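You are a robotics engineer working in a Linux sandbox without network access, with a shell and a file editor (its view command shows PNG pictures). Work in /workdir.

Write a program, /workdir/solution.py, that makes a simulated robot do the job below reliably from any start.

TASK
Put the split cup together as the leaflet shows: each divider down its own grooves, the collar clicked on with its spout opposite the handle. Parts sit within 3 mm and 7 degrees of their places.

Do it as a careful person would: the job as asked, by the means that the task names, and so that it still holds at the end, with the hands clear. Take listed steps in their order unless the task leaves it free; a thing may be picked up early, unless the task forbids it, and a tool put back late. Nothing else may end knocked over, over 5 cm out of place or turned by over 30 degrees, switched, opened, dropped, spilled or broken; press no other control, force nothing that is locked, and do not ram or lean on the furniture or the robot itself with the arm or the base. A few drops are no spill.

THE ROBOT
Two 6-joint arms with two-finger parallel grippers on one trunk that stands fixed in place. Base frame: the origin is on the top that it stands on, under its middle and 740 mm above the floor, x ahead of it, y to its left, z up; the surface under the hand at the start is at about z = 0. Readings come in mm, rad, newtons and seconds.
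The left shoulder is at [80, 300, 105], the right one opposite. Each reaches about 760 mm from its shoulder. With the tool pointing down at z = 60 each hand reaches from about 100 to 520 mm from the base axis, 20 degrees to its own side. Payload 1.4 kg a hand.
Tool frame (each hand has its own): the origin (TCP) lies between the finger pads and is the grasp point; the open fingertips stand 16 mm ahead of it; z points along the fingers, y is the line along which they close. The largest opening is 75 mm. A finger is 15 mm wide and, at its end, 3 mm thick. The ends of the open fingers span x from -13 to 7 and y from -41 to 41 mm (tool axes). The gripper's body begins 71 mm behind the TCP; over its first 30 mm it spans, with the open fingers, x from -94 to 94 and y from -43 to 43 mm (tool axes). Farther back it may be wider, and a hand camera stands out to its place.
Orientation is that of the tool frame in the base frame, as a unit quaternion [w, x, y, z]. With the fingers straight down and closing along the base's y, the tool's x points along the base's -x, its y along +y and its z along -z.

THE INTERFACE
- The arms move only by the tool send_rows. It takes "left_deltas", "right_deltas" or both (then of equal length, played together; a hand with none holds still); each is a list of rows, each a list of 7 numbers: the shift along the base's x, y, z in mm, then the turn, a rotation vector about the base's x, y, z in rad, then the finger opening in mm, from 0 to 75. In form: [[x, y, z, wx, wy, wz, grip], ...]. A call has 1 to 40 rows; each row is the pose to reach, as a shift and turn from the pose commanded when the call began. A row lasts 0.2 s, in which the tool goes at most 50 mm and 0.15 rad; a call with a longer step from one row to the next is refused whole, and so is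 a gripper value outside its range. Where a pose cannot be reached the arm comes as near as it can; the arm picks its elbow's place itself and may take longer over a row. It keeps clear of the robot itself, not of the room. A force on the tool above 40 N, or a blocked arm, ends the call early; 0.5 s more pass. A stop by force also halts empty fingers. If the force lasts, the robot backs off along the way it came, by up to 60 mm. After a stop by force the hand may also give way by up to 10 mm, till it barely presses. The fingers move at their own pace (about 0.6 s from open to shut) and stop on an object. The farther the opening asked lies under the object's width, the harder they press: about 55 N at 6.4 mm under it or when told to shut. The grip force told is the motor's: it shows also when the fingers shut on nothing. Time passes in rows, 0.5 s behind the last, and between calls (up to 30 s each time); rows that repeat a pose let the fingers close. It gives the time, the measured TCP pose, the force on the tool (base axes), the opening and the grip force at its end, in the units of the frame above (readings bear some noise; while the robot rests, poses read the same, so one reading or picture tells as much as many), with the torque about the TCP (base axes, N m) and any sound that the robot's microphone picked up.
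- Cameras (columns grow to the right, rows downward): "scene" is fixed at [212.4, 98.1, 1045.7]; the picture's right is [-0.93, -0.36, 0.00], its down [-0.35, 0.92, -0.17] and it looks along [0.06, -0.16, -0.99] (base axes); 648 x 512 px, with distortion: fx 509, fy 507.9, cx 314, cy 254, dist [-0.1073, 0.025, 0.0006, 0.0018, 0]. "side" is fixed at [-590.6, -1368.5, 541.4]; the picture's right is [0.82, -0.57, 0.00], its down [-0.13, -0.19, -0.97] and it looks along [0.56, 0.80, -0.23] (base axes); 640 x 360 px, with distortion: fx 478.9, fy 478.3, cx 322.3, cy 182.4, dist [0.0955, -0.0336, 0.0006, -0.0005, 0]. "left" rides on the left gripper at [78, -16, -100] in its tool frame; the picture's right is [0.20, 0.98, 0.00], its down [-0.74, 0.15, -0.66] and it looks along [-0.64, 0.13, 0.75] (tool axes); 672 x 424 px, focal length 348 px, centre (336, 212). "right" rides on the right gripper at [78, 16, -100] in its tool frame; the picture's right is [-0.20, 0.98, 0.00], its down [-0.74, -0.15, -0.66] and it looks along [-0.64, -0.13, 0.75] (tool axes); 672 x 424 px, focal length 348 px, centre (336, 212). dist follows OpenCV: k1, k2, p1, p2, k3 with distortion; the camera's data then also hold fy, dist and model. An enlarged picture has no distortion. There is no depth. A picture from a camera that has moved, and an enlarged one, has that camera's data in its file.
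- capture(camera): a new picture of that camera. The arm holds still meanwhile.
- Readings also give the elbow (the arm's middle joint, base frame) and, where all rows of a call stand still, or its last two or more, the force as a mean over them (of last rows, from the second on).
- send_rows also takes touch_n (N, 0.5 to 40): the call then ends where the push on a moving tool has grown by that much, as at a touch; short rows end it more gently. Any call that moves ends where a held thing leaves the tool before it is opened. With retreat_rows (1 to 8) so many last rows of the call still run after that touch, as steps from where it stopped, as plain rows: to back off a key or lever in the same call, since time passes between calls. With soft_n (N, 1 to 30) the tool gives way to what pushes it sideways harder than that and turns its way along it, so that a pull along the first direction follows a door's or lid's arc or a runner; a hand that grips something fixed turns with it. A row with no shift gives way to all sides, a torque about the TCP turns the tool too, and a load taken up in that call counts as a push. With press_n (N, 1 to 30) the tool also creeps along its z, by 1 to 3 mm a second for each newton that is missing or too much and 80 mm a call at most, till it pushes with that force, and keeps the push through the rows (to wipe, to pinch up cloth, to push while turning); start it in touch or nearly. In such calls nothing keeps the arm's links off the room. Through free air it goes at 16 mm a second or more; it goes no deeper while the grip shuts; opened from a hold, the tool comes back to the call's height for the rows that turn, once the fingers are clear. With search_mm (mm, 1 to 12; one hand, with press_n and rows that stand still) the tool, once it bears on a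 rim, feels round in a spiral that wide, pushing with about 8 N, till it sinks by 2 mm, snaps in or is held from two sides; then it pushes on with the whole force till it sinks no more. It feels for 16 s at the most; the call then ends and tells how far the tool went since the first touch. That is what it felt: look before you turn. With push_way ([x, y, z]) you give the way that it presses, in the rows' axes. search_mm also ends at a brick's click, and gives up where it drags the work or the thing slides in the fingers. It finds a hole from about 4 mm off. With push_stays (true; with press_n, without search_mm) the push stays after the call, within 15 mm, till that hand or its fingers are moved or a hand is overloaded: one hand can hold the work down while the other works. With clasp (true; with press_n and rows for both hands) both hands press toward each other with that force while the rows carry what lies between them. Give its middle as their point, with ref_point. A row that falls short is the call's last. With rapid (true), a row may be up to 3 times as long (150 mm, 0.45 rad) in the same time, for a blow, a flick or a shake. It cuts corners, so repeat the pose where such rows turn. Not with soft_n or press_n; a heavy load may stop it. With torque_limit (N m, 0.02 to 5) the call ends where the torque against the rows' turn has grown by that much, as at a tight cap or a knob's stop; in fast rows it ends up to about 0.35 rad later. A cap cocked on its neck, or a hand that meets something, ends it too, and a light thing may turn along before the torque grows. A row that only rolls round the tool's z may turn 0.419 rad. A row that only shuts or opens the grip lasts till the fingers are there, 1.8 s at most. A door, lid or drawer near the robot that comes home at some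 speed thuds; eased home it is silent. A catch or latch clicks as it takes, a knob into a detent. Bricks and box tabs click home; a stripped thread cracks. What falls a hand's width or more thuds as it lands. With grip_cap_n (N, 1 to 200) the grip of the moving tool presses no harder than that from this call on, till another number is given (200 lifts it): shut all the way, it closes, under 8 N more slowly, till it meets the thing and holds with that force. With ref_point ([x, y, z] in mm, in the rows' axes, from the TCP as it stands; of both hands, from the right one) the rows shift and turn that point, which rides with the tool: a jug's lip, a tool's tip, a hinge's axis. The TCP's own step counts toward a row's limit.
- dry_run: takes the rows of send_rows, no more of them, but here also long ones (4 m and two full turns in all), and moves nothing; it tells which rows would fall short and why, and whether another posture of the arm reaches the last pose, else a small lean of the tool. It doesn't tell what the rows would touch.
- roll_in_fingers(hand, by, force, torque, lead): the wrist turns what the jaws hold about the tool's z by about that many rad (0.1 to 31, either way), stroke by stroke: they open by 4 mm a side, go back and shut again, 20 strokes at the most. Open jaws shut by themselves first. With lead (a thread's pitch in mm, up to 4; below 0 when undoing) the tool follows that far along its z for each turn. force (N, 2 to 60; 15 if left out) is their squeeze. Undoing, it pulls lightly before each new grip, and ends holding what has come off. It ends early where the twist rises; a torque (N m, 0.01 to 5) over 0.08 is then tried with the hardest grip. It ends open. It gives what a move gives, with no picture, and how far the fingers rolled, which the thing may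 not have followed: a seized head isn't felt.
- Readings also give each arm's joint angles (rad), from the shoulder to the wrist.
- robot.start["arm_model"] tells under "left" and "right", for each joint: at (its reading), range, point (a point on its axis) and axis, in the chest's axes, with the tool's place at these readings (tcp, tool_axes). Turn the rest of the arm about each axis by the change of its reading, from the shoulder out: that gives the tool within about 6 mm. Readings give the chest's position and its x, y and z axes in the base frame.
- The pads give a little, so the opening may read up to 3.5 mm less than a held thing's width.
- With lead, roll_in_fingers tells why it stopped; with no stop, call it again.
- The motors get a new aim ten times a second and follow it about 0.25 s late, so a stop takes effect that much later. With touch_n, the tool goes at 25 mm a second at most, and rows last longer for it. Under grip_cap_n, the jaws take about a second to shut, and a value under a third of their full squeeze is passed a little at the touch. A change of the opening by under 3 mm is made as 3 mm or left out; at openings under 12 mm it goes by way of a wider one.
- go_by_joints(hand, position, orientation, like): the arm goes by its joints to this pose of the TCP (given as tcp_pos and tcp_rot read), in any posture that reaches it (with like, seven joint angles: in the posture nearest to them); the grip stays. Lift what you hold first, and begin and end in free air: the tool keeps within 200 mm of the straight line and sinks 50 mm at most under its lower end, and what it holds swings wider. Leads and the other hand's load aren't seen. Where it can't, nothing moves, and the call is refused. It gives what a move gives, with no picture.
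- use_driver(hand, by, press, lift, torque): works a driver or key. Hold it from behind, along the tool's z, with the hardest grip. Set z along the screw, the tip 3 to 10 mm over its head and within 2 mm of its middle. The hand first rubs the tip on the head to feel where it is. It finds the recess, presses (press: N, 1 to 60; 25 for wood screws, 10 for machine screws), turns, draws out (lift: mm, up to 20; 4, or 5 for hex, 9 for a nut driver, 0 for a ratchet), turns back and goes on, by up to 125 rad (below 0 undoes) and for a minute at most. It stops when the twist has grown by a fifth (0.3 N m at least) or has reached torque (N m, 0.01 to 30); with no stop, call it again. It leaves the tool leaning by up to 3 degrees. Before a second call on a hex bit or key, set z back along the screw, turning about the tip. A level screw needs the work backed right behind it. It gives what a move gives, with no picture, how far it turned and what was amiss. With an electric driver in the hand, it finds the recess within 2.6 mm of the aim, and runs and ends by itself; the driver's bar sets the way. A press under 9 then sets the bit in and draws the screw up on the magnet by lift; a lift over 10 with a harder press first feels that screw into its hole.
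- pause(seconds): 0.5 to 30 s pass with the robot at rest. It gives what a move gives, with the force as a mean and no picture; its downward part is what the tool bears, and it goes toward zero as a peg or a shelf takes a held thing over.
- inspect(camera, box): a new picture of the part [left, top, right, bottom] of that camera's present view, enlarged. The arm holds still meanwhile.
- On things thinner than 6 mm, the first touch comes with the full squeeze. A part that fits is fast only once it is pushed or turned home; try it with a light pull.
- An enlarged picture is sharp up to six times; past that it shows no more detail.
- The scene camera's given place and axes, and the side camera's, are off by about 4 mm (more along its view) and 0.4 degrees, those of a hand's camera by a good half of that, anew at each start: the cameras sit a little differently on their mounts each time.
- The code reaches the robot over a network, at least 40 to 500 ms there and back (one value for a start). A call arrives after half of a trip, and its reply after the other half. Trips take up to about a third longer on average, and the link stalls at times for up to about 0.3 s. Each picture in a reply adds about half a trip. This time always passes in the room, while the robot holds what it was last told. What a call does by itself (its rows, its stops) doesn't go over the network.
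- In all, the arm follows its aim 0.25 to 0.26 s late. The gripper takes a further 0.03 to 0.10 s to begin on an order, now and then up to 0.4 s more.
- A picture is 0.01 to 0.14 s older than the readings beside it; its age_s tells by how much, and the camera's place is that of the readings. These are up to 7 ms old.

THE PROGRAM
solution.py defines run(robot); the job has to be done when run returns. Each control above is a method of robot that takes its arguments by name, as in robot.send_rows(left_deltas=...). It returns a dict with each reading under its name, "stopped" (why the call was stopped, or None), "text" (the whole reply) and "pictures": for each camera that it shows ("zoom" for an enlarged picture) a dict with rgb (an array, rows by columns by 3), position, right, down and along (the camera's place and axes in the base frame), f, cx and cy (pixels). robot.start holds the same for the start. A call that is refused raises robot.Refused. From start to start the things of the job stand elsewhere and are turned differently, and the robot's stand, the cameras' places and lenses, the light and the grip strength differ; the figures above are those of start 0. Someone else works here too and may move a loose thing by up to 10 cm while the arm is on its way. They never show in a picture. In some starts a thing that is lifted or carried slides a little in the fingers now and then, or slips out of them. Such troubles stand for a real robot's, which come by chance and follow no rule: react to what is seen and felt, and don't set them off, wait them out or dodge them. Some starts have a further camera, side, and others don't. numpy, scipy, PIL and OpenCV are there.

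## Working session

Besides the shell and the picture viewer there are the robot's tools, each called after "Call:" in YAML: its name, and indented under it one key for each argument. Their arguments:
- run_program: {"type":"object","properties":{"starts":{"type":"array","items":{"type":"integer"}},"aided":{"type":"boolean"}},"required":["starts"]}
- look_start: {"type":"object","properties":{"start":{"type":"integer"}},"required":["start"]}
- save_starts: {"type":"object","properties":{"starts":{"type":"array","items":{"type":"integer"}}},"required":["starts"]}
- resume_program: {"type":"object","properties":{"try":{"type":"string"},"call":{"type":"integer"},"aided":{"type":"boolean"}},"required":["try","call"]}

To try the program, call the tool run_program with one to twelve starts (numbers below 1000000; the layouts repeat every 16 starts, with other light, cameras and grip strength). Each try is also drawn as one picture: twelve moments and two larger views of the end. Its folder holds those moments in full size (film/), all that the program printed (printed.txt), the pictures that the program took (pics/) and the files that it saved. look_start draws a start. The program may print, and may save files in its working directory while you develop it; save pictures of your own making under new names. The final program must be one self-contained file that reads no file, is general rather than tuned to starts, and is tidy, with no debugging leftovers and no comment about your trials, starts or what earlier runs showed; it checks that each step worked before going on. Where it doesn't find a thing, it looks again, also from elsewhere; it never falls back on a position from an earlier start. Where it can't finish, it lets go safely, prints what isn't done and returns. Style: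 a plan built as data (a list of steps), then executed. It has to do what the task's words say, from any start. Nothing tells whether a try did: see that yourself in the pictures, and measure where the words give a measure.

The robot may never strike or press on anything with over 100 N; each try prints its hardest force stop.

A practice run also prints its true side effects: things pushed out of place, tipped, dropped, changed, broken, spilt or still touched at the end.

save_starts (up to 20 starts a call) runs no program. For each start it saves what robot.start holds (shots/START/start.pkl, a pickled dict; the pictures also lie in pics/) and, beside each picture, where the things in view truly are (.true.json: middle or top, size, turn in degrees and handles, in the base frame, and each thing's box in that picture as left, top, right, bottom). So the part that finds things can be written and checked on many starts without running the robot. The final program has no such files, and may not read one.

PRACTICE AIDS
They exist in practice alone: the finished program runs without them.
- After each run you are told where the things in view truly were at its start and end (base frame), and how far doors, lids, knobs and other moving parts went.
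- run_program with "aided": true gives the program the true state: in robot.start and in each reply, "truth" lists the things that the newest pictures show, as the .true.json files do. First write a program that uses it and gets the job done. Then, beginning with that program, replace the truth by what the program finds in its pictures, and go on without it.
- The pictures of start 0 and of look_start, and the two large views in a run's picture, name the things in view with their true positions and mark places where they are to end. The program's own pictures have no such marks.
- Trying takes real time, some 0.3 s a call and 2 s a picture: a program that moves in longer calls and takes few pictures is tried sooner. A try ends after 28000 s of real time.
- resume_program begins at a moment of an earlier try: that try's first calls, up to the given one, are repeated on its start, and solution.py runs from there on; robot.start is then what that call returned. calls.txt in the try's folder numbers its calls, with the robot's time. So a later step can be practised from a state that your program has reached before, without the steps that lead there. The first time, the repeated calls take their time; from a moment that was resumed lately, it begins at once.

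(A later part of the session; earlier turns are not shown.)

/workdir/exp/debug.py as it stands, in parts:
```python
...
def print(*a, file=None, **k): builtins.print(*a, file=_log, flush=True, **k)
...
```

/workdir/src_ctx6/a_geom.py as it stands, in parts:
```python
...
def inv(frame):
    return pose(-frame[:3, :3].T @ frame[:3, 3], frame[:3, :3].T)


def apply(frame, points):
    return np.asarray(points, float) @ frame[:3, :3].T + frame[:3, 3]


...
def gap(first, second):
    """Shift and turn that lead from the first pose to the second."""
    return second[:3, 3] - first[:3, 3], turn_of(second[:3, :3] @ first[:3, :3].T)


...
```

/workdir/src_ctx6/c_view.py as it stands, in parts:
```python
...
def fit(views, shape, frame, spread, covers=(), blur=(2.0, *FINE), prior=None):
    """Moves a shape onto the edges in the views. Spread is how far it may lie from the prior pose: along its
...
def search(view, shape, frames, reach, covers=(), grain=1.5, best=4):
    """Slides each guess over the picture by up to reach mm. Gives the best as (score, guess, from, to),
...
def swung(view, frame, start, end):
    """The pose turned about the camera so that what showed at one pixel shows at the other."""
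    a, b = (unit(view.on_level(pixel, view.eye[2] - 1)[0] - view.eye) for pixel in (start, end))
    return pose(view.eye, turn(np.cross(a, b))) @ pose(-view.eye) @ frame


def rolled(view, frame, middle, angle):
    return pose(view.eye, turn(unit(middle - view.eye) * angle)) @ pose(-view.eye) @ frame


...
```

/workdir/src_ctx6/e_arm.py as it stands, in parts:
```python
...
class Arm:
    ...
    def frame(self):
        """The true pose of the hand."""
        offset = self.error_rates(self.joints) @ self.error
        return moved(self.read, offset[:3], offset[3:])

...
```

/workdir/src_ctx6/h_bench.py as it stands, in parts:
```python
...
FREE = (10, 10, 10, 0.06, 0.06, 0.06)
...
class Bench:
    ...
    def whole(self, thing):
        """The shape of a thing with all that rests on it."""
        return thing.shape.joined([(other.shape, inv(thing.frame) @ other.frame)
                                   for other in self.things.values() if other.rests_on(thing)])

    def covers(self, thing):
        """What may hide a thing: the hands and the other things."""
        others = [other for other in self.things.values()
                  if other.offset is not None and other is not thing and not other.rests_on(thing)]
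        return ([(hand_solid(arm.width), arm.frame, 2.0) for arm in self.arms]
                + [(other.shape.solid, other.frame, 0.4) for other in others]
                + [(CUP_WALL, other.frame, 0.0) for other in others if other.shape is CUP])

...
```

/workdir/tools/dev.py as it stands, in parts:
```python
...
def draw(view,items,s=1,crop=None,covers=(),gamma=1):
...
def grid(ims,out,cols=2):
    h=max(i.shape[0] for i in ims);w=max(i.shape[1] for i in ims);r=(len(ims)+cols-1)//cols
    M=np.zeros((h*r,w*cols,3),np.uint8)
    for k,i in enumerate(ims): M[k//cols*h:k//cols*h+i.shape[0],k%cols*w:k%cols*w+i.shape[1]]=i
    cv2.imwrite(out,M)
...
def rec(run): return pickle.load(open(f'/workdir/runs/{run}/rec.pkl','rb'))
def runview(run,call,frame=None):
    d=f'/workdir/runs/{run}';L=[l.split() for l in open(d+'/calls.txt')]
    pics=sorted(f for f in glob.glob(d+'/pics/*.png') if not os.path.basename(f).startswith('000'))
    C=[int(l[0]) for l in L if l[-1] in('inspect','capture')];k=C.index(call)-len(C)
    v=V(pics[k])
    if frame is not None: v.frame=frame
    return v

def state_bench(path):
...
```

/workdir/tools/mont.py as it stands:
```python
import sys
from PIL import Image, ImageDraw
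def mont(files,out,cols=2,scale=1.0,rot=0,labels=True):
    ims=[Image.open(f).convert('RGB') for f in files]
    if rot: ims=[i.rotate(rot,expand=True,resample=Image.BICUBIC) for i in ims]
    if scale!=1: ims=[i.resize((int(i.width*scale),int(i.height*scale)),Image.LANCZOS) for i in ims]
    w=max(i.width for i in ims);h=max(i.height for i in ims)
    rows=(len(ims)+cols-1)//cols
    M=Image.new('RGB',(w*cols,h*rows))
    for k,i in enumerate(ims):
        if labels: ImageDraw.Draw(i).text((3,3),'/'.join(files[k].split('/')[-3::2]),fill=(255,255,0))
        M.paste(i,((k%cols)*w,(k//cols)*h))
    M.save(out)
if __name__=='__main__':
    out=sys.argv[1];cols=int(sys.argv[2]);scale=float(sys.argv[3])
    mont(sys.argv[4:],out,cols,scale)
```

Call:
run_program:
  starts: [82,68,69,70,72,73,74,75,76,77,78,79]

```text
start 82: the program ran to its end; ended at 616 s after 346 calls; force stops 0; side effects: none; picture: runs/030_start82/film.png
truly, at the start (base frame, mm): purple divider middle [399.0, 180.0, 62.0], turned -90.0 degrees; teal divider middle [357.0, 180.0, 62.0], turned -90.0 degrees; teal divider middle [441.0, 180.0, 62.0], turned -90.0 degrees; pink divider middle [273.0, 180.0, 62.0], turned -90.0 degrees; pink divider middle [315.0, 180.0, 62.0], turned -90.0 degrees; black handle middle [453.0, -101.0, 32.0], turned 11.0 degrees; flow comb middle [278.0, -350.0, 24.0], turned 0.0 degrees; spout collar middle [401.0, -370.0, 14.0], turned 54.0 degrees; split cup middle [338.0, -52.0, 48.0], turned -90.0 degrees; cup leaflet middle [610.0, -64.0, 133.0], turned -90.0 degrees
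truly, at the end (base frame, mm): purple divider middle [339.0, -59.0, 59.0], turned -90.0 degrees; teal divider middle [356.0, -59.0, 59.0], turned -90.0 degrees; teal divider middle [322.0, -60.0, 59.0], turned -90.0 degrees; pink divider middle [373.0, -59.0, 59.0], turned -90.0 degrees; pink divider middle [304.0, -59.0, 59.0], turned -90.0 degrees; black handle middle [339.0, 23.0, 51.0], turned -90.0 degrees; flow comb middle [340.0, -122.0, 115.0], turned -90.0 degrees; spout collar middle [339.0, -71.0, 99.0], turned -90.0 degrees

start 68: the program ran to its end; ended at 596 s after 305 calls; force stops 0; side effects: none; picture: runs/030_start68/film.png
truly, at the start (base frame, mm): purple divider middle [399.0, 180.0, 62.0], turned -90.0 degrees; teal divider middle [357.0, 180.0, 62.0], turned -90.0 degrees; teal divider middle [441.0, 180.0, 62.0], turned -90.0 degrees; pink divider middle [273.0, 180.0, 62.0], turned -90.0 degrees; pink divider middle [315.0, 180.0, 62.0], turned -90.0 degrees; black handle middle [317.0, -167.0, 32.0], turned -66.0 degrees; flow comb middle [278.0, -350.0, 24.0], turned 0.0 degrees; spout collar middle [453.0, -368.0, 14.0], turned 177.0 degrees; split cup middle [338.0, -52.0, 48.0], turned -90.0 degrees; cup leaflet middle [593.0, 32.0, 133.0], turned -92.0 degrees
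truly, at the end (base frame, mm): purple divider middle [339.0, -59.0, 59.0], turned -90.0 degrees; teal divider middle [322.0, -58.0, 59.0], turned -90.0 degrees; teal divider middle [357.0, -58.0, 59.0], turned -90.0 degrees; pink divider middle [306.0, -57.0, 59.0], turned -90.0 degrees; pink divider middle [373.0, -59.0, 59.0], turned -90.0 degrees; black handle middle [340.0, 24.0, 51.0], turned -90.0 degrees; flow comb middle [338.0, -120.0, 115.0], turned -90.0 degrees; spout collar middle [339.0, -69.0, 99.0], turned -90.0 degrees

start 69: the program ran to its end; ended at 373 s after 392 calls; force stops 0; side effects: none; picture: runs/030_start69/film.png
truly, at the start (base frame, mm): purple divider middle [399.0, 180.0, 62.0], turned -90.0 degrees; teal divider middle [357.0, 180.0, 62.0], turned -90.0 degrees; teal divider middle [441.0, 180.0, 62.0], turned -90.0 degrees; pink divider middle [273.0, 180.0, 62.0], turned -90.0 degrees; pink divider middle [315.0, 180.0, 62.0], turned -90.0 degrees; black handle middle [278.0, -160.0, 32.0], turned 37.0 degrees; flow comb middle [278.0, -350.0, 24.0], turned 0.0 degrees; spout collar middle [388.0, -265.0, 14.0], turned 88.0 degrees; split cup middle [338.0, -52.0, 48.0], turned -90.0 degrees; cup leaflet middle [611.0, -27.0, 133.0], turned -91.0 degrees
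truly, at the end (base frame, mm): purple divider middle [399.0, 180.0, 62.0], turned -90.0 degrees; teal divider middle [326.0, -64.0, 117.0], turned -96.0 degrees; teal divider middle [441.0, 180.0, 62.0], turned -90.0 degrees; pink divider middle [273.0, 180.0, 62.0], turned -90.0 degrees; pink divider middle [315.0, 180.0, 62.0], turned -90.0 degrees; black handle middle [278.0, -160.0, 32.0], turned 37.0 degrees; flow comb middle [278.0, -350.0, 24.0], turned 0.0 degrees; spout collar middle [388.0, -265.0, 14.0], turned 88.0 degrees

start 70: the program ran to its end; ended at 474 s after 343 calls; force stops 0; side effects: none; picture: runs/030_start70/film.png
truly, at the start (base frame, mm): purple divider middle [225.0, 56.0, 62.0], turned -45.0 degrees; teal divider middle [196.0, 26.0, 62.0], turned -45.0 degrees; teal divider middle [255.0, 85.0, 62.0], turned -45.0 degrees; pink divider middle [136.0, -34.0, 62.0], turned -45.0 degrees; pink divider middle [166.0, -4.0, 62.0], turned -45.0 degrees; black handle middle [525.0, -185.0, 32.0], turned 60.0 degrees; flow comb middle [515.0, -404.0, 24.0], turned 45.0 degrees; spout collar middle [223.0, -429.0, 14.0], turned 131.0 degrees; split cup middle [347.0, -152.0, 48.0], turned -45.0 degrees; cup leaflet middle [558.0, 60.0, 133.0], turned -46.0 degrees
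truly, at the end (base frame, mm): purple divider middle [354.0, -159.0, 59.0], turned -46.0 degrees; teal divider middle [342.0, -171.0, 59.0], turned -46.0 degrees; teal divider middle [366.0, -147.0, 59.0], turned -46.0 degrees; pink divider middle [331.0, -183.0, 59.0], turned -46.0 degrees; pink divider middle [378.0, -135.0, 59.0], turned -46.0 degrees; black handle middle [297.0, -100.0, 51.0], turned -46.0 degrees; flow comb middle [399.0, -203.0, 115.0], turned 135.0 degrees; spout collar middle [362.0, -167.0, 99.0], turned -45.0 degrees; split cup middle [349.0, -154.0, 48.0], turned -46.0 degrees

start 72: the program ran to its end; ended at 458 s after 308 calls; force stops 0; side effects: none; picture: runs/030_start72/film.png
truly, at the start (base frame, mm): purple divider middle [399.0, 180.0, 62.0], turned -90.0 degrees; teal divider middle [357.0, 180.0, 62.0], turned -90.0 degrees; teal divider middle [441.0, 180.0, 62.0], turned -90.0 degrees; pink divider middle [273.0, 180.0, 62.0], turned -90.0 degrees; pink divider middle [315.0, 180.0, 62.0], turned -90.0 degrees; black handle middle [199.0, -410.0, 32.0], turned 164.0 degrees; flow comb middle [278.0, -350.0, 24.0], turned 0.0 degrees; spout collar middle [468.0, -314.0, 14.0], turned 49.0 degrees; split cup middle [338.0, -52.0, 48.0], turned -90.0 degrees; cup leaflet middle [617.0, 16.0, 133.0], turned -86.0 degrees
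truly, at the end (base frame, mm): purple divider middle [340.0, -58.0, 59.0], turned -90.0 degrees; teal divider middle [357.0, -60.0, 59.0], turned -90.0 degrees; teal divider middle [323.0, -59.0, 59.0], turned -90.0 degrees; pink divider middle [373.0, -59.0, 59.0], turned -90.0 degrees; pink divider middle [306.0, -58.0, 59.0], turned -90.0 degrees; black handle middle [340.0, 23.0, 51.0], turned -90.0 degrees; flow comb middle [339.0, -121.0, 115.0], turned -90.0 degrees; spout collar middle [339.0, -70.0, 99.0], turned -91.0 degrees

start 73: the program ran to its end; ended at 517 s after 357 calls; force stops 0; side effects: none; picture: runs/030_start73/film.png
truly, at the start (base frame, mm): purple divider middle [399.0, 180.0, 62.0], turned -90.0 degrees; teal divider middle [357.0, 180.0, 62.0], turned -90.0 degrees; teal divider middle [441.0, 180.0, 62.0], turned -90.0 degrees; pink divider middle [273.0, 180.0, 62.0], turned -90.0 degrees; pink divider middle [315.0, 180.0, 62.0], turned -90.0 degrees; black handle middle [204.0, -393.0, 32.0], turned -63.0 degrees; flow comb middle [278.0, -350.0, 24.0], turned 0.0 degrees; spout collar middle [419.0, -225.0, 14.0], turned 81.0 degrees; split cup middle [338.0, -52.0, 48.0], turned -90.0 degrees; cup leaflet middle [635.0, 31.0, 133.0], turned -90.0 degrees
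truly, at the end (base frame, mm): purple divider middle [339.0, -60.0, 59.0], turned -90.0 degrees; teal divider middle [356.0, -60.0, 59.0], turned -90.0 degrees; teal divider middle [322.0, -60.0, 59.0], turned -90.0 degrees; pink divider middle [373.0, -59.0, 59.0], turned -90.0 degrees; pink divider middle [305.0, -59.0, 59.0], turned -90.0 degrees; black handle middle [339.0, 22.0, 51.0], turned -90.0 degrees; flow comb middle [339.0, -122.0, 115.0], turned 90.0 degrees; spout collar middle [339.0, -71.0, 99.0], turned -90.0 degrees

start 74: the program ran to its end; ended at 494 s after 269 calls; force stops 0; side effects: none; picture: runs/030_start74/film.png
truly, at the start (base frame, mm): purple divider middle [399.0, 180.0, 62.0], turned -90.0 degrees; teal divider middle [357.0, 180.0, 62.0], turned -90.0 degrees; teal divider middle [441.0, 180.0, 62.0], turned -90.0 degrees; pink divider middle [273.0, 180.0, 62.0], turned -90.0 degrees; pink divider middle [315.0, 180.0, 62.0], turned -90.0 degrees; black handle middle [486.0, 24.0, 32.0], turned -79.0 degrees; flow comb middle [278.0, -350.0, 24.0], turned 0.0 degrees; spout collar middle [533.0, -358.0, 14.0], turned -162.0 degrees; split cup middle [338.0, -52.0, 48.0], turned -90.0 degrees; cup leaflet middle [630.0, -27.0, 133.0], turned -92.0 degrees
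truly, at the end (base frame, mm): purple divider middle [339.0, -57.0, 59.0], turned -91.0 degrees; teal divider middle [322.0, -57.0, 59.0], turned -91.0 degrees; teal divider middle [356.0, -57.0, 59.0], turned -91.0 degrees; pink divider middle [305.0, -56.0, 59.0], turned -91.0 degrees; pink divider middle [372.0, -59.0, 59.0], turned -91.0 degrees; black handle middle [340.0, 25.0, 51.0], turned -91.0 degrees; flow comb middle [338.0, -120.0, 115.0], turned 89.0 degrees; spout collar middle [338.0, -68.0, 99.0], turned -91.0 degrees

start 75: the program ran to its end; ended at 390 s after 269 calls; force stops 0; side effects: none; picture: runs/030_start75/film.png
truly, at the start (base frame, mm): purple divider middle [225.0, 56.0, 62.0], turned -45.0 degrees; teal divider middle [196.0, 26.0, 62.0], turned -45.0 degrees; teal divider middle [255.0, 85.0, 62.0], turned -45.0 degrees; pink divider middle [136.0, -34.0, 62.0], turned -45.0 degrees; pink divider middle [166.0, -4.0, 62.0], turned -45.0 degrees; black handle middle [225.0, -162.0, 32.0], turned 108.0 degrees; flow comb middle [515.0, -404.0, 24.0], turned 45.0 degrees; spout collar middle [552.0, -282.0, 14.0], turned -71.0 degrees; split cup middle [347.0, -152.0, 48.0], turned -45.0 degrees; cup leaflet middle [501.0, 60.0, 133.0], turned -46.0 degrees
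truly, at the end (base frame, mm): purple divider middle [353.0, -156.0, 59.0], turned -45.0 degrees; teal divider middle [365.0, -143.0, 59.0], turned -45.0 degrees; teal divider middle [342.0, -168.0, 59.0], turned -45.0 degrees; pink divider middle [376.0, -131.0, 59.0], turned -45.0 degrees; pink divider middle [329.0, -180.0, 59.0], turned -45.0 degrees; black handle middle [294.0, -98.0, 51.0], turned -45.0 degrees; flow comb middle [397.0, -200.0, 115.0], turned 135.0 degrees; spout collar middle [361.0, -164.0, 99.0], turned -45.0 degrees; split cup middle [348.0, -150.0, 48.0], turned -45.0 degrees

start 76: the program ran to its end; ended at 458 s after 314 calls; force stops 0; side effects: none; picture: runs/030_start76/film.png
truly, at the start (base frame, mm): purple divider middle [399.0, 180.0, 62.0], turned -90.0 degrees; teal divider middle [357.0, 180.0, 62.0], turned -90.0 degrees; teal divider middle [441.0, 180.0, 62.0], turned -90.0 degrees; pink divider middle [273.0, 180.0, 62.0], turned -90.0 degrees; pink divider middle [315.0, 180.0, 62.0], turned -90.0 degrees; black handle middle [346.0, -219.0, 32.0], turned -172.0 degrees; flow comb middle [278.0, -350.0, 24.0], turned 0.0 degrees; spout collar middle [435.0, -386.0, 14.0], turned 27.0 degrees; split cup middle [338.0, -52.0, 48.0], turned -90.0 degrees; cup leaflet middle [584.0, 20.0, 133.0], turned -92.0 degrees
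truly, at the end (base frame, mm): purple divider middle [338.0, -58.0, 59.0], turned -91.0 degrees; teal divider middle [322.0, -58.0, 59.0], turned -91.0 degrees; teal divider middle [356.0, -59.0, 59.0], turned -91.0 degrees; pink divider middle [305.0, -57.0, 59.0], turned -91.0 degrees; pink divider middle [373.0, -58.0, 59.0], turned -91.0 degrees; black handle middle [340.0, 24.0, 51.0], turned -91.0 degrees; flow comb middle [338.0, -121.0, 115.0], turned -91.0 degrees; spout collar middle [339.0, -70.0, 99.0], turned -91.0 degrees

start 77: the program ran to its end; ended at 475 s after 270 calls; force stops 0; side effects: none; picture: runs/030_start77/film.png
truly, at the start (base frame, mm): purple divider middle [399.0, 180.0, 62.0], turned -90.0 degrees; teal divider middle [357.0, 180.0, 62.0], turned -90.0 degrees; teal divider middle [441.0, 180.0, 62.0], turned -90.0 degrees; pink divider middle [273.0, 180.0, 62.0], turned -90.0 degrees; pink divider middle [315.0, 180.0, 62.0], turned -90.0 degrees; black handle middle [472.0, -161.0, 32.0], turned -83.0 degrees; flow comb middle [278.0, -350.0, 24.0], turned 0.0 degrees; spout collar middle [443.0, -345.0, 14.0], turned 156.0 degrees; split cup middle [338.0, -52.0, 48.0], turned -90.0 degrees; cup leaflet middle [633.0, 25.0, 133.0], turned -95.0 degrees
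truly, at the end (base frame, mm): purple divider middle [341.0, -56.0, 59.0], turned -91.0 degrees; teal divider middle [358.0, -57.0, 59.0], turned -91.0 degrees; teal divider middle [324.0, -56.0, 59.0], turned -91.0 degrees; pink divider middle [375.0, -57.0, 59.0], turned -91.0 degrees; pink divider middle [307.0, -55.0, 59.0], turned -91.0 degrees; black handle middle [342.0, 25.0, 51.0], turned -90.0 degrees; flow comb middle [340.0, -119.0, 115.0], turned 89.0 degrees; spout collar middle [340.0, -68.0, 99.0], turned -91.0 degrees

start 78: the program ran to its end; ended at 609 s after 323 calls; force stops 0; side effects: none; picture: runs/030_start78/film.png
truly, at the start (base frame, mm): purple divider middle [399.0, 180.0, 62.0], turned -90.0 degrees; teal divider middle [357.0, 180.0, 62.0], turned -90.0 degrees; teal divider middle [441.0, 180.0, 62.0], turned -90.0 degrees; pink divider middle [273.0, 180.0, 62.0], turned -90.0 degrees; pink divider middle [315.0, 180.0, 62.0], turned -90.0 degrees; black handle middle [172.0, -258.0, 32.0], turned -164.0 degrees; flow comb middle [278.0, -350.0, 24.0], turned 0.0 degrees; spout collar middle [453.0, -356.0, 14.0], turned 51.0 degrees; split cup middle [338.0, -52.0, 48.0], turned -90.0 degrees; cup leaflet middle [602.0, -2.0, 133.0], turned -84.0 degrees
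truly, at the end (base frame, mm): purple divider middle [340.0, -60.0, 59.0], turned -92.0 degrees; teal divider middle [322.0, -58.0, 59.0], turned -92.0 degrees; teal divider middle [356.0, -60.0, 59.0], turned -92.0 degrees; pink divider middle [305.0, -58.0, 59.0], turned -92.0 degrees; pink divider middle [373.0, -59.0, 59.0], turned -92.0 degrees; black handle middle [342.0, 23.0, 51.0], turned -92.0 degrees; flow comb middle [337.0, -121.0, 115.0], turned -92.0 degrees; spout collar middle [339.0, -70.0, 99.0], turned -92.0 degrees

start 79: the program ran to its end; ended at 441 s after 319 calls; force stops 0; side effects: none; picture: runs/030_start79/film.png
truly, at the start (base frame, mm): purple divider middle [399.0, 180.0, 62.0], turned -90.0 degrees; teal divider middle [357.0, 180.0, 62.0], turned -90.0 degrees; teal divider middle [441.0, 180.0, 62.0], turned -90.0 degrees; pink divider middle [273.0, 180.0, 62.0], turned -90.0 degrees; pink divider middle [315.0, 180.0, 62.0], turned -90.0 degrees; black handle middle [204.0, -375.0, 32.0], turned 137.0 degrees; flow comb middle [278.0, -350.0, 24.0], turned 0.0 degrees; spout collar middle [358.0, -224.0, 14.0], turned 159.0 degrees; split cup middle [338.0, -52.0, 48.0], turned -90.0 degrees; cup leaflet middle [627.0, -32.0, 133.0], turned -94.0 degrees
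truly, at the end (base frame, mm): purple divider middle [341.0, -59.0, 59.0], turned -91.0 degrees; teal divider middle [324.0, -59.0, 59.0], turned -91.0 degrees; teal divider middle [358.0, -60.0, 59.0], turned -91.0 degrees; pink divider middle [307.0, -58.0, 59.0], turned -91.0 degrees; pink divider middle [375.0, -60.0, 59.0], turned -91.0 degrees; black handle middle [343.0, 23.0, 51.0], turned -91.0 degrees; flow comb middle [339.0, -121.0, 115.0], turned 88.0 degrees; spout collar middle [341.0, -71.0, 99.0], turned -92.0 degrees
```

```bash
cd /workdir; grep -c . runs/030_start69/log.txt; head -70 runs/030_start69/log.txt | cut -c1-200; grep -n "Trying\|Stopped\|Traceback" runs/030_start*/log.txt | cut -c1-200
```

```text
177
  #2 travel left -> [189.2 432.6 213.4] off [5.1 1.7 1.6] 
  #2 travel right -> [ 106.3 -479.   211.8] off [ 2.8 -4.6  3.2] 
#3 find leaflet True last share 0.90 [609.3 -24.2  -0. ] y-90.9 t[-0. -0.]
#4 find collar True last share 0.77 [ 387.5 -271.2   -0. ] y88.4 t[ 0. -0.]
#5 find rack True last share 0.77 [357.1 181.5  -0. ] y-89.7 t[ 0. -0.]
rack: [('purple di', 42, -1.9), ('first tea', 0, -1.8), ('second te', 83, -2.0), ('first pin', -83, -1.8), ('second pi', -41, -1.8)]
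#7 find holder True last share 0.87 [ 279.3 -345.4   -0. ] y-179.3 t[-0. -0.]
#8 find handle True last share 0.77 [ 279.4 -156.5   -0. ] y36.7 t[-0. -0.]
#9 find cup True last share 0.84 [337.7 -57.4  -0. ] y-89.5 t[ 0. -0.]
#9 ===== STEP 0 fit_part purple divider
#9 t=23 CHOOSE purple divider: left lee 11 w 3 pitch 45 bearing 0 final True to [337.7 -57.4   5.2] y-89.5 t[ 0. -0.]
  #11 travel left -> [392.8 247.2 175.4] off [0.5 1.  0.9] 
  #12 left sees rack share 0.70 hand off [28.4  9.7  0.5] [ 1.4 -0.2  5.6]
  #14 left sees rack share 0.63 hand off [-0.1  1.6 -0.5] [ 0.4 -0.   0. ]
  #21 travel right -> [ 244.4 -147.5  224. ] off [ 0.8  2.  -2.2] 
  #22 right sees cup share 0.71 hand off [-11.   -0.1  10. ] [ 0.1 -3.6 -0.4]
  #24 travel left -> [336.8 -53.  219.7] off [-0.5 -0.6  1.6] 
  #24 travel right -> [ 233.4 -147.6  234. ] off [ 0.8  2.  -2.2] 
  held purple div x1 share 0.46 tool-in-part [  8.2  32.8 113.1] pitch 46.0 w 2.0 F [-3.6  2.3 -1.2] REL [-11.1 -28.3 105.2] y5.1 t[ 0.7 -3. ] 
    #27 at 96: aside 1.3 above 0.1 [-1.3  1.5]
  held purple div x1 share 0.55 tool-in-part [ -2.2  34.5 125.2] pitch 47.3 w 2.0 F [ 5.8 -4.9  3.8] REL [ 4.9 -0.6 89.2] y-2.1 t[1.6 0.1] 
    #29 at 96: aside 2.9 above -12.0 [ 4.9 -0.6]
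    #30 at 96: aside 0.7 above -0.0 [-1.2 -0.3]
  held purple div x1 share 0.55 tool-in-part [  0.9  32.9 122.6] pitch 45.9 w 2.0 F [ 3.7 -2.9  3.3] REL [ -2.4  -1.1 104.5] y-1.2 t[-0.7  1.4] 
    #32 at 96: aside 1.9 above 3.3 [-2.4 -1.1]
    #33 at 96: aside 0.8 above -0.5 [0. 1.]
  held purple div x1 share 0.54 tool-in-part [ -0.2  34.6 122. ] pitch 46.7 w 2.0 F [ 3.8 -3.3  3.6] REL [ -0.2   0.7 100.8] y0.9 t[ 0.7 -0.7] 
    #35 at 96: aside 1.1 above -0.4 [-0.2  0.7]
  held purple div x1 share 0.50 tool-in-part [ -0.6  34.7 123.4] pitch 46.8 w 2.0 F [-0.5 -0.1  0.5] REL [-0.1 -1.3 75.9] y-0.3 t[0. 0.] 
    #38 at 72: aside 1.1 above -1.3 [-0.1 -1.3]
    #39 at 1: aside 21.9 above 51.4 [38.3 12.3]
  #42 right sees cup share 0.66 thing moved [ -2.2 -12.   -0. ] [0.  0.  0.2]
  SEATED purple divider the purple divider is not in its place
Trying again: the purple divider is not in its place.
  #45 travel left -> [215.1 444.4 219.5] off [-0.1  0.1 -0. ] 
  #47 travel right -> [ 100.4 -494.   222.5] off [-3.4  3.9  0.1] 
#48 find leaflet True last share 0.90 [609.3 -24.2  -0. ] y-90.9 t[-0. -0.]
#49 find collar True last share 0.76 [ 387.5 -271.1   -0. ] y88.4 t[ 0. -0.]
#50 find handle True last share 0.77 [ 279.4 -156.4   -0. ] y36.5 t[-0. -0.]
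#51 find cup True last share 0.78 [335.4 -69.3  -0. ] y-89.4 t[ 0. -0.]
#57 find purple divider False last share 0.35 
  #57 travel left -> [215.1 444.4 219.5] off [-0.1  0.1 -0. ] 
  #59 travel right -> [ 178.7 -148.3  215.9] off [-0.7 -3.  -0.9] 
#66 find purple divider False last share 0.35 
  #66 travel left -> [215.1 444.4 219.5] off [-0.1  0.1 -0. ] 
  #68 travel right -> [ 227.2 -208.8  213.4] off [-0.6 -0.1  1.6] 
#75 find purple divider False last share 0.42 
  #75 travel left -> [215.1 444.4 219.5] off [-0.1  0.1 -0. ] 
  #77 travel right -> [ 232.7 -375.   215.2] off [ 2.1  0.9 -0.2] 
#84 find purple divider False last share 0.38 
  #86 travel right -> [  96.2 -487.4  221.1] off [ 0.7 -2.8  1.4] 
  #88 travel left -> [201.9 178.  215.4] off [ 3.3 -0.4 -0.3] 
#95 find purple divider False last share 0.27 
  #97 travel left -> [213.4 447.6 219.2] off [ 1.5 -3.1 -0. ] 
  #97 travel right -> [  96.2 -487.4  221.1] off [ 0.7 -2.8  1.4] 
#104 find purple divider False last share 0.35 
#104 ===== STEP 0 fit_part purple divider
#104 t=208 CHOOSE purple divider: left lee 11 w 3 pitch 45 bearing 0 final True to [335.4 -69.3   5.2] y-89.4 t[ 0. -0.]
  #106 travel left -> [393.4 246.8 174.7] off [0.1 1.4 1.6] 
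  #107 left sees rack share 0.51 hand off [-0.2 -0.1 -0.6] [-0.3  0.   0.1]
  #109 left sees rack share 0.52 hand off [-0.1  0.3  0.3] [ 0.2 -0.   0.1]
Trying again: the fingers missed the purple divider.
  #116 travel left -> [214.  443.9 219. ] off [ 1.3  0.3 -0.2] 
  #116 travel right -> [  96.2 -487.4  221.1] off [ 0.7 -2.8  1.4] 
#117 find leaflet True last share 0.90 [609.3 -24.2  -0. ] y-90.9 t[-0. -0.]
#118 find collar True last share 0.76 [ 387.5 -271.1   -0. ] y88.4 t[ 0. -0.]
#119 find handle True last share 0.76 [ 279.4 -156.4   -0. ] y36.5 t[-0. -0.]
#120 find cup True last share 0.77 [335.4 -69.2  -0. ] y-89.5 t[ 0. -0.]
#126 find purple divider False last share 0.35 
  #126 travel left -> [214.  443.9 219. ] off [ 1.3  0.3 -0.2] 
runs/030_start69/log.txt:34:Trying again: the purple divider is not in its place.
runs/030_start69/log.txt:62:Trying again: the fingers missed the purple divider.
runs/030_start69/log.txt:90:Trying again: the fingers missed the purple divider.
runs/030_start69/log.txt:118:Trying again: the fingers missed the purple divider.
runs/030_start69/log.txt:146:Trying again: the fingers missed the purple divider.
runs/030_start69/log.txt:174:Stopped: the fingers missed the purple divider. Not done: purple divider, first teal divider, second teal divider, first pink divider, second pink divider, handle, collar,
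runs/030_start70/log.txt:151:Trying again: the collar is not where it was.
```

View /workdir/runs/030_start69/film.png

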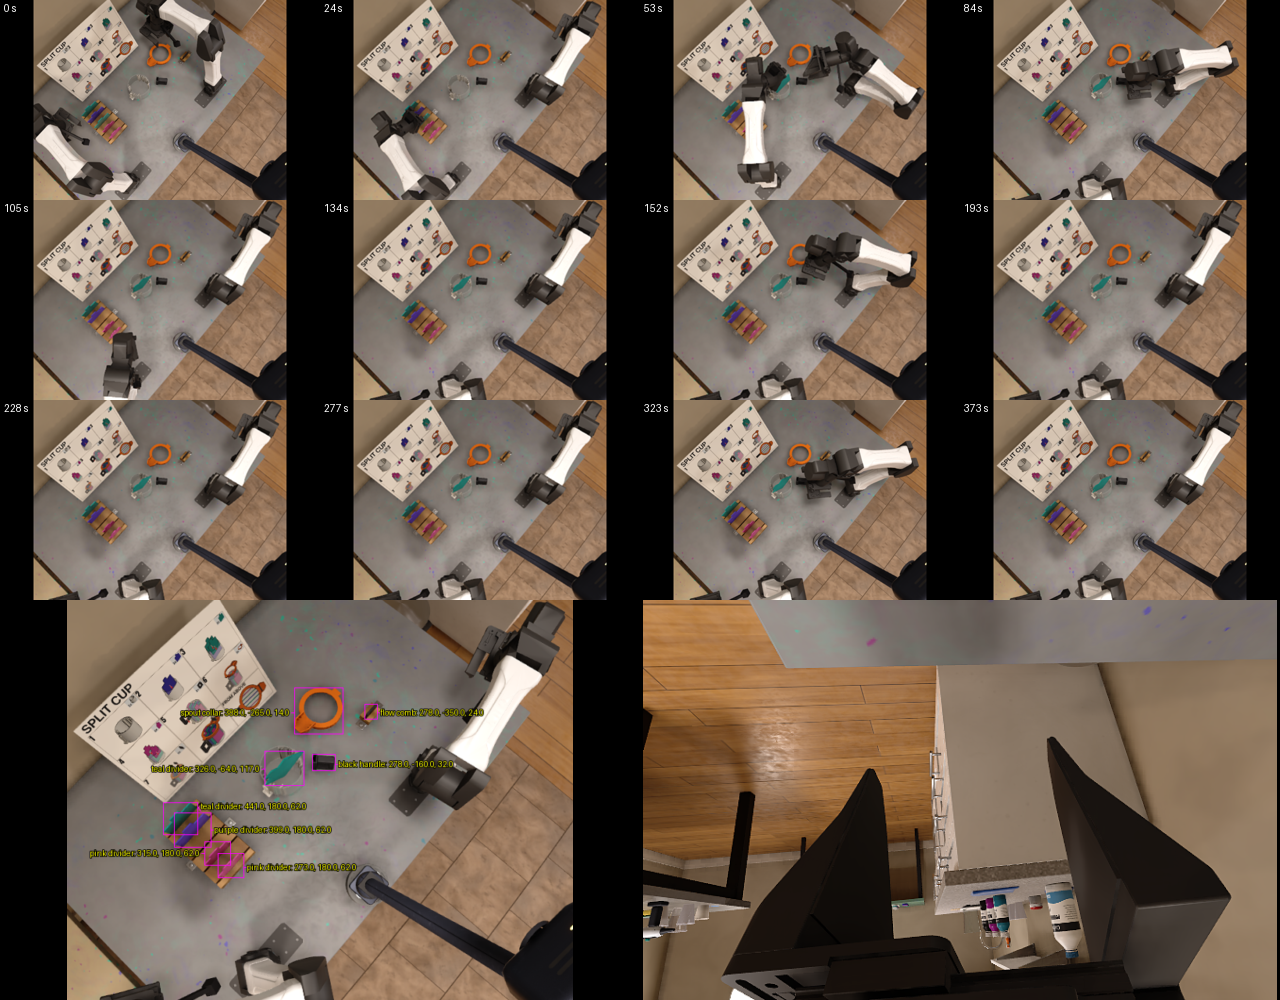

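```bash
cd /workdir && python3 tools/mont.py v/a.png 2 0.7 runs/030_start69/o012.jpg runs/030_start69/o014.jpg; grep -h "left sees rack" runs/030_start*/log.txt | awk 'BEGIN{}{print}' | grep "#1[0-5] " | cut -c1-120
```

```text
  #12 left sees rack share 0.63 hand off [-11.   -4.3  -5.7] [ 5.2 -1.1  0.2]
  #14 left sees rack share 0.59 hand off [ 1.2  2.  -1.5] [-0.5  0.3 -0.3]
  #12 left sees rack share 0.70 hand off [28.4  9.7  0.5] [ 1.4 -0.2  5.6]
  #14 left sees rack share 0.63 hand off [-0.1  1.6 -0.5] [ 0.4 -0.   0. ]
  #12 left sees rack share 0.84 hand off [-9.1  1.7  2.2] [ 1.3 -1.4 -1.1]
  #14 left sees rack share 0.82 hand off [ 0.2 -0.3 -0.7] [ 0.1 -0.  -0.1]
  #12 left sees rack share 0.79 hand off [-0.2  6.6 -0.7] [0.6 2.2 1.8]
  #14 left sees rack share 0.77 hand off [ 0.2 -0.3 -0.7] [ 0.1 -0.1 -0.2]
  #12 left sees rack share 0.86 hand off [3.1 8.3 2.1] [ 1.6 -1.5 -0. ]
  #14 left sees rack share 0.86 hand off [ 0.4  0.2 -0.4] [ 0.  -0.1 -0.1]
  #12 left sees rack share 0.76 hand off [-9.4 12.  -5.3] [1.8 0.9 1. ]
  #14 left sees rack share 0.73 hand off [ 0.2 -0.2 -0. ] [-0.1 -0.1 -0.2]
  #12 left sees rack share 0.78 hand off [0.5 7.2 4.2] [-1.  -0.7 -0.3]
  #14 left sees rack share 0.76 hand off [ 0.4  1.2 -0.1] [-0.  -0.  -0.1]
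  #12 left sees rack share 0.74 hand off [3.1 1.  1. ] [ 2.  -0.6 -1.8]
  #14 left sees rack share 0.73 hand off [ 0.6  1.1 -0.7] [ 0.   0.  -0.1]
  #12 left sees rack share 0.86 hand off [-1.9  9.4  1.3] [ 0.2  0.1 -0.3]
  #14 left sees rack share 0.84 hand off [-0.4  0.3 -1. ] [ 0.   0.1 -0.1]
  #12 left sees rack share 0.84 hand off [-1.3 -1.4 -0.8] [1.  0.8 0. ]
  #14 left sees rack share 0.83 hand off [0.6 0.7 0.3] [ 0.  -0.1 -0.1]
```

View /workdir/v/a.png

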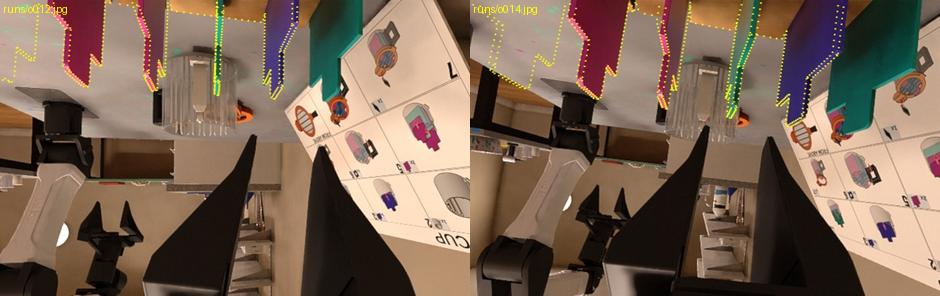

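```bash
cd /workdir && cat > /tmp/t.py <<'E'
exec(open('/workdir/tools/dev.py').read())
b=state_bench('030_start69/state_0_');R=rec('030_start69');r=R[0];print(r['call'],r['thing'])
arm=b.arms[0];arm.read=r['read'];arm.joints=r['joints'];arm.width=30
v=runview('030_start69',12);print(v.rgb.shape)
th=b.things['rack'];shape,covers,frame=b.whole(th),b.covers(th),th.frame
rolls=[rolled(v,frame,apply(frame,shape.middle),roll) for roll in (0,-.05,.05,-.1,.1)]
ims=[]
for s,*hit in search(v,shape,rolls,52,covers,best=10):
    st=swung(v,*hit);F,sh=fit([v],shape,st,FREE,covers);true=frame@inv(F)@arm.frame
    print(f'{s:.3f}',hit[2]-hit[1],f'{sh:.2f}',gap(arm.frame,true)[0],np.degrees(gap(arm.frame,true)[1]))
    ims.append(draw(v,[(shape,F)],covers=covers))
grid([draw(v,[(shape,frame)],covers=covers)]+ims[:5],'v/a.png',2)
E
python3 /tmp/t.py
```

```text
12 rack
(424, 672, 3)
0.223 [-79.43   4.29] 0.41 [20.7  16.98 -0.73] [ 0.45 -0.99  7.56]
0.220 [-75.14   4.29] 0.70 [27.14 12.38  0.94] [ 1.45 -0.25  5.61]
0.217 [-90.17  27.91] 0.28 [10.36 13.09  2.  ] [  0.52 -10.98   2.5 ]
0.197 [-83.73  10.73] 0.31 [10.19  5.86 -4.92] [ 0.4  -6.8   6.74]
0.195 [-6.44 19.32] 0.41 [-10.37  15.25  -7.07] [-1.87 -1.66  2.97]
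0.194 [19.32  6.44] 0.85 [-14.45  11.99   0.83] [ 1.4  -0.21  5.5 ]
0.185 [-64.4    6.44] 0.40 [21.   21.19 -6.33] [-1.39  0.3   8.35]
0.182 [-92.31  19.32] 0.25 [ 9.7  19.86 -2.5 ] [ -3.9  -10.06   4.26]
0.181 [21.47  8.59] 0.85 [-14.45  11.98   0.83] [ 1.41 -0.21  5.49]
0.171 [-66.55  -2.15] 0.44 [21.41 11.72  2.38] [ 2.12 -0.72  7.57]
```

View /workdir/v/a.png

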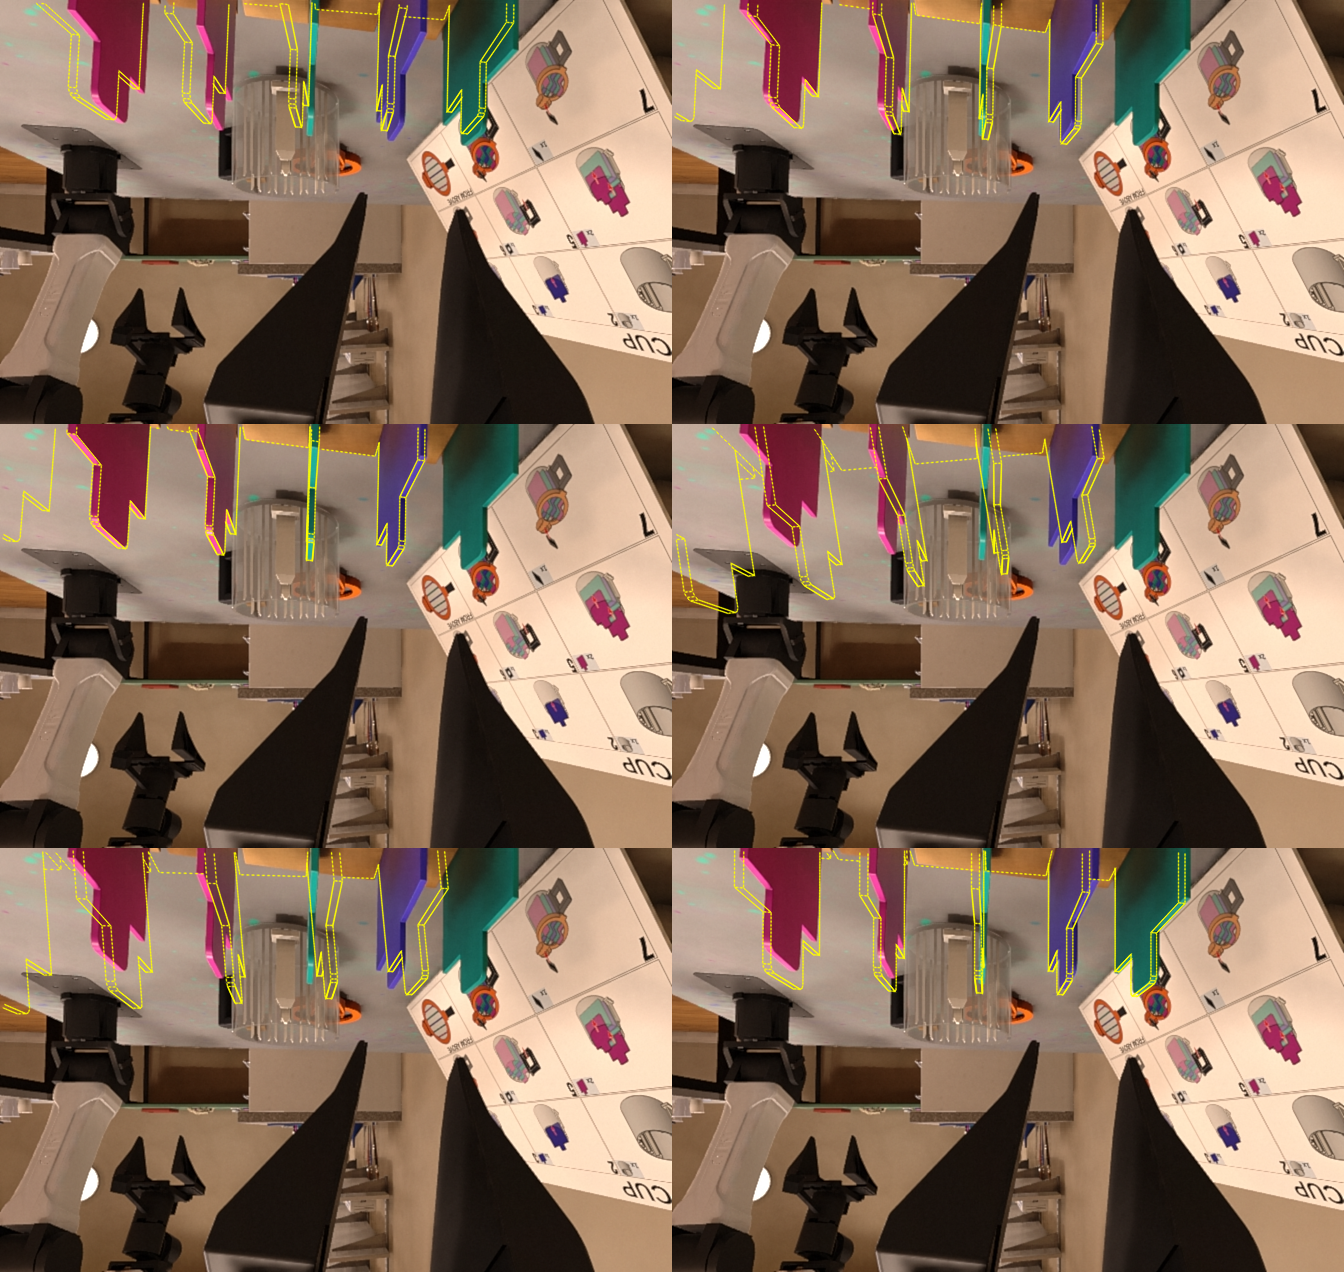

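```bash
cd /workdir && python3 - <<'E'
import re,glob,numpy as np,collections
D=collections.defaultdict(list)
for f in sorted(glob.glob('runs/0(24|30)_start*/log.txt'.replace('(24|30)','[23][04]'))):
    part=None;last=None
    for l in open(f):
        m=re.search(r'STEP \d \w+ (.*)',l)
        if m: part=m.group(1).split()[-1]
        m=re.search(r'at (\d+): aside ([\d.]+) above ([-\d.]+)',l)
        if m: last=(int(m.group(1)),float(m.group(2)),float(m.group(3)),f[5:17])
        if 'SEATED' in l and last: D[part].append(last);last=None
for p,L in D.items():
    a=np.array([x[1:3] for x in L]);print(p,len(L),'aside',np.percentile(a[:,0],[50,90,100]),'above',np.percentile(a[:,1],[0,50,90,100]),sorted(L,key=lambda x:-x[1])[:3],sorted(L,key=lambda x:-x[2])[:3])
# held shares
S=collections.defaultdict(list)
for f in sorted(glob.glob('runs/0[23][04]_start*/log.txt')):
    for l in open(f):
        m=re.search(r'held (.{10}|\w+) x\d share ([\d.]+) tool-in-part \[\s*([-\d.]+)\s+([-\d.]+)\s+([-\d.]+)',l)
        if m and 'start69' not in f: S[m.group(1)[:5]].append([float(x) for x in m.groups()[1:]])
for p,L in S.items():
    L=np.array(L);print(p,len(L),np.percentile(L[:,0],[0,1,5,50]),'y',np.percentile(L[:,2],[0,50,100]),'z',np.percentile(L[:,3],[0,50,100]))
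E
```

```text
divider 106 aside [ 0.8  1.9 21.9] above [-1.6  0.4  2.1 51.4] [(1, 21.9, 51.4, '030_start69/'), (1, 2.6, -1.1, '024_start71/'), (1, 2.3, 2.3, '024_start61/')] [(1, 21.9, 51.4, '030_start69/'), (1, 1.1, 2.5, '024_start67/'), (1, 1.9, 2.4, '024_start65/')]
handle 20 aside [1.3 1.9 2.4] above [-0.9   1.8   2.41  2.5 ] [(0, 2.4, 1.5, '030_start68/'), (0, 1.9, 2.4, '024_start61/'), (0, 1.9, 2.0, '024_start63/')] [(0, 0.7, 2.5, '024_start59/'), (0, 1.3, 2.5, '030_start75/'), (0, 1.9, 2.4, '024_start61/')]
collar 20 aside [0.6  1.41 1.6 ] above [-0.7   0.2   0.88  1.6 ] [(1, 1.6, 0.6, '024_start59/'), (1, 1.5, -0.7, '024_start66/'), (1, 1.4, -0.0, '024_start71/')] [(1, 0.3, 1.6, '030_start76/'), (1, 0.4, 1.6, '030_start77/'), (1, 1.1, 0.8, '024_start65/')]
comb 20 aside [0.4 0.9 1. ] above [-0.1   0.75  2.4   2.5 ] [(0, 1.0, 2.0, '030_start68/'), (0, 0.9, 0.1, '024_start66/'), (0, 0.9, 0.1, '030_start74/')] [(0, 0.2, 2.5, '024_start60/'), (0, 0.2, 2.4, '024_start65/'), (0, 0.7, 2.4, '024_start67/')]
purpl 69 [0.73  0.73  0.768 0.82 ] y [-11.4  -0.7   8.9] z [101.  107.2 112.9]
first 146 [0.61   0.629  0.6525 0.77  ] y [-8.7  0.8 12.9] z [ 99.4 106.3 116.8]
secon 152 [0.65 0.66 0.69 0.78] y [-9.3  1.2  9.9] z [101.5 107.3 112.2]
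handl 180 [0.54   0.6079 0.63   0.7   ] y [-8.5   0.65  4.3 ] z [48.9  54.05 59.  ]
colla 73 [0.58   0.6232 0.65   0.73  ] y [-2.4 -0.8  7. ] z [24.5 27.5 29.5]
comb 66 [0.27   0.335  0.4675 0.67  ] y [-2.8  0.1  1.9] z [25.4 28.7 33.3]
```

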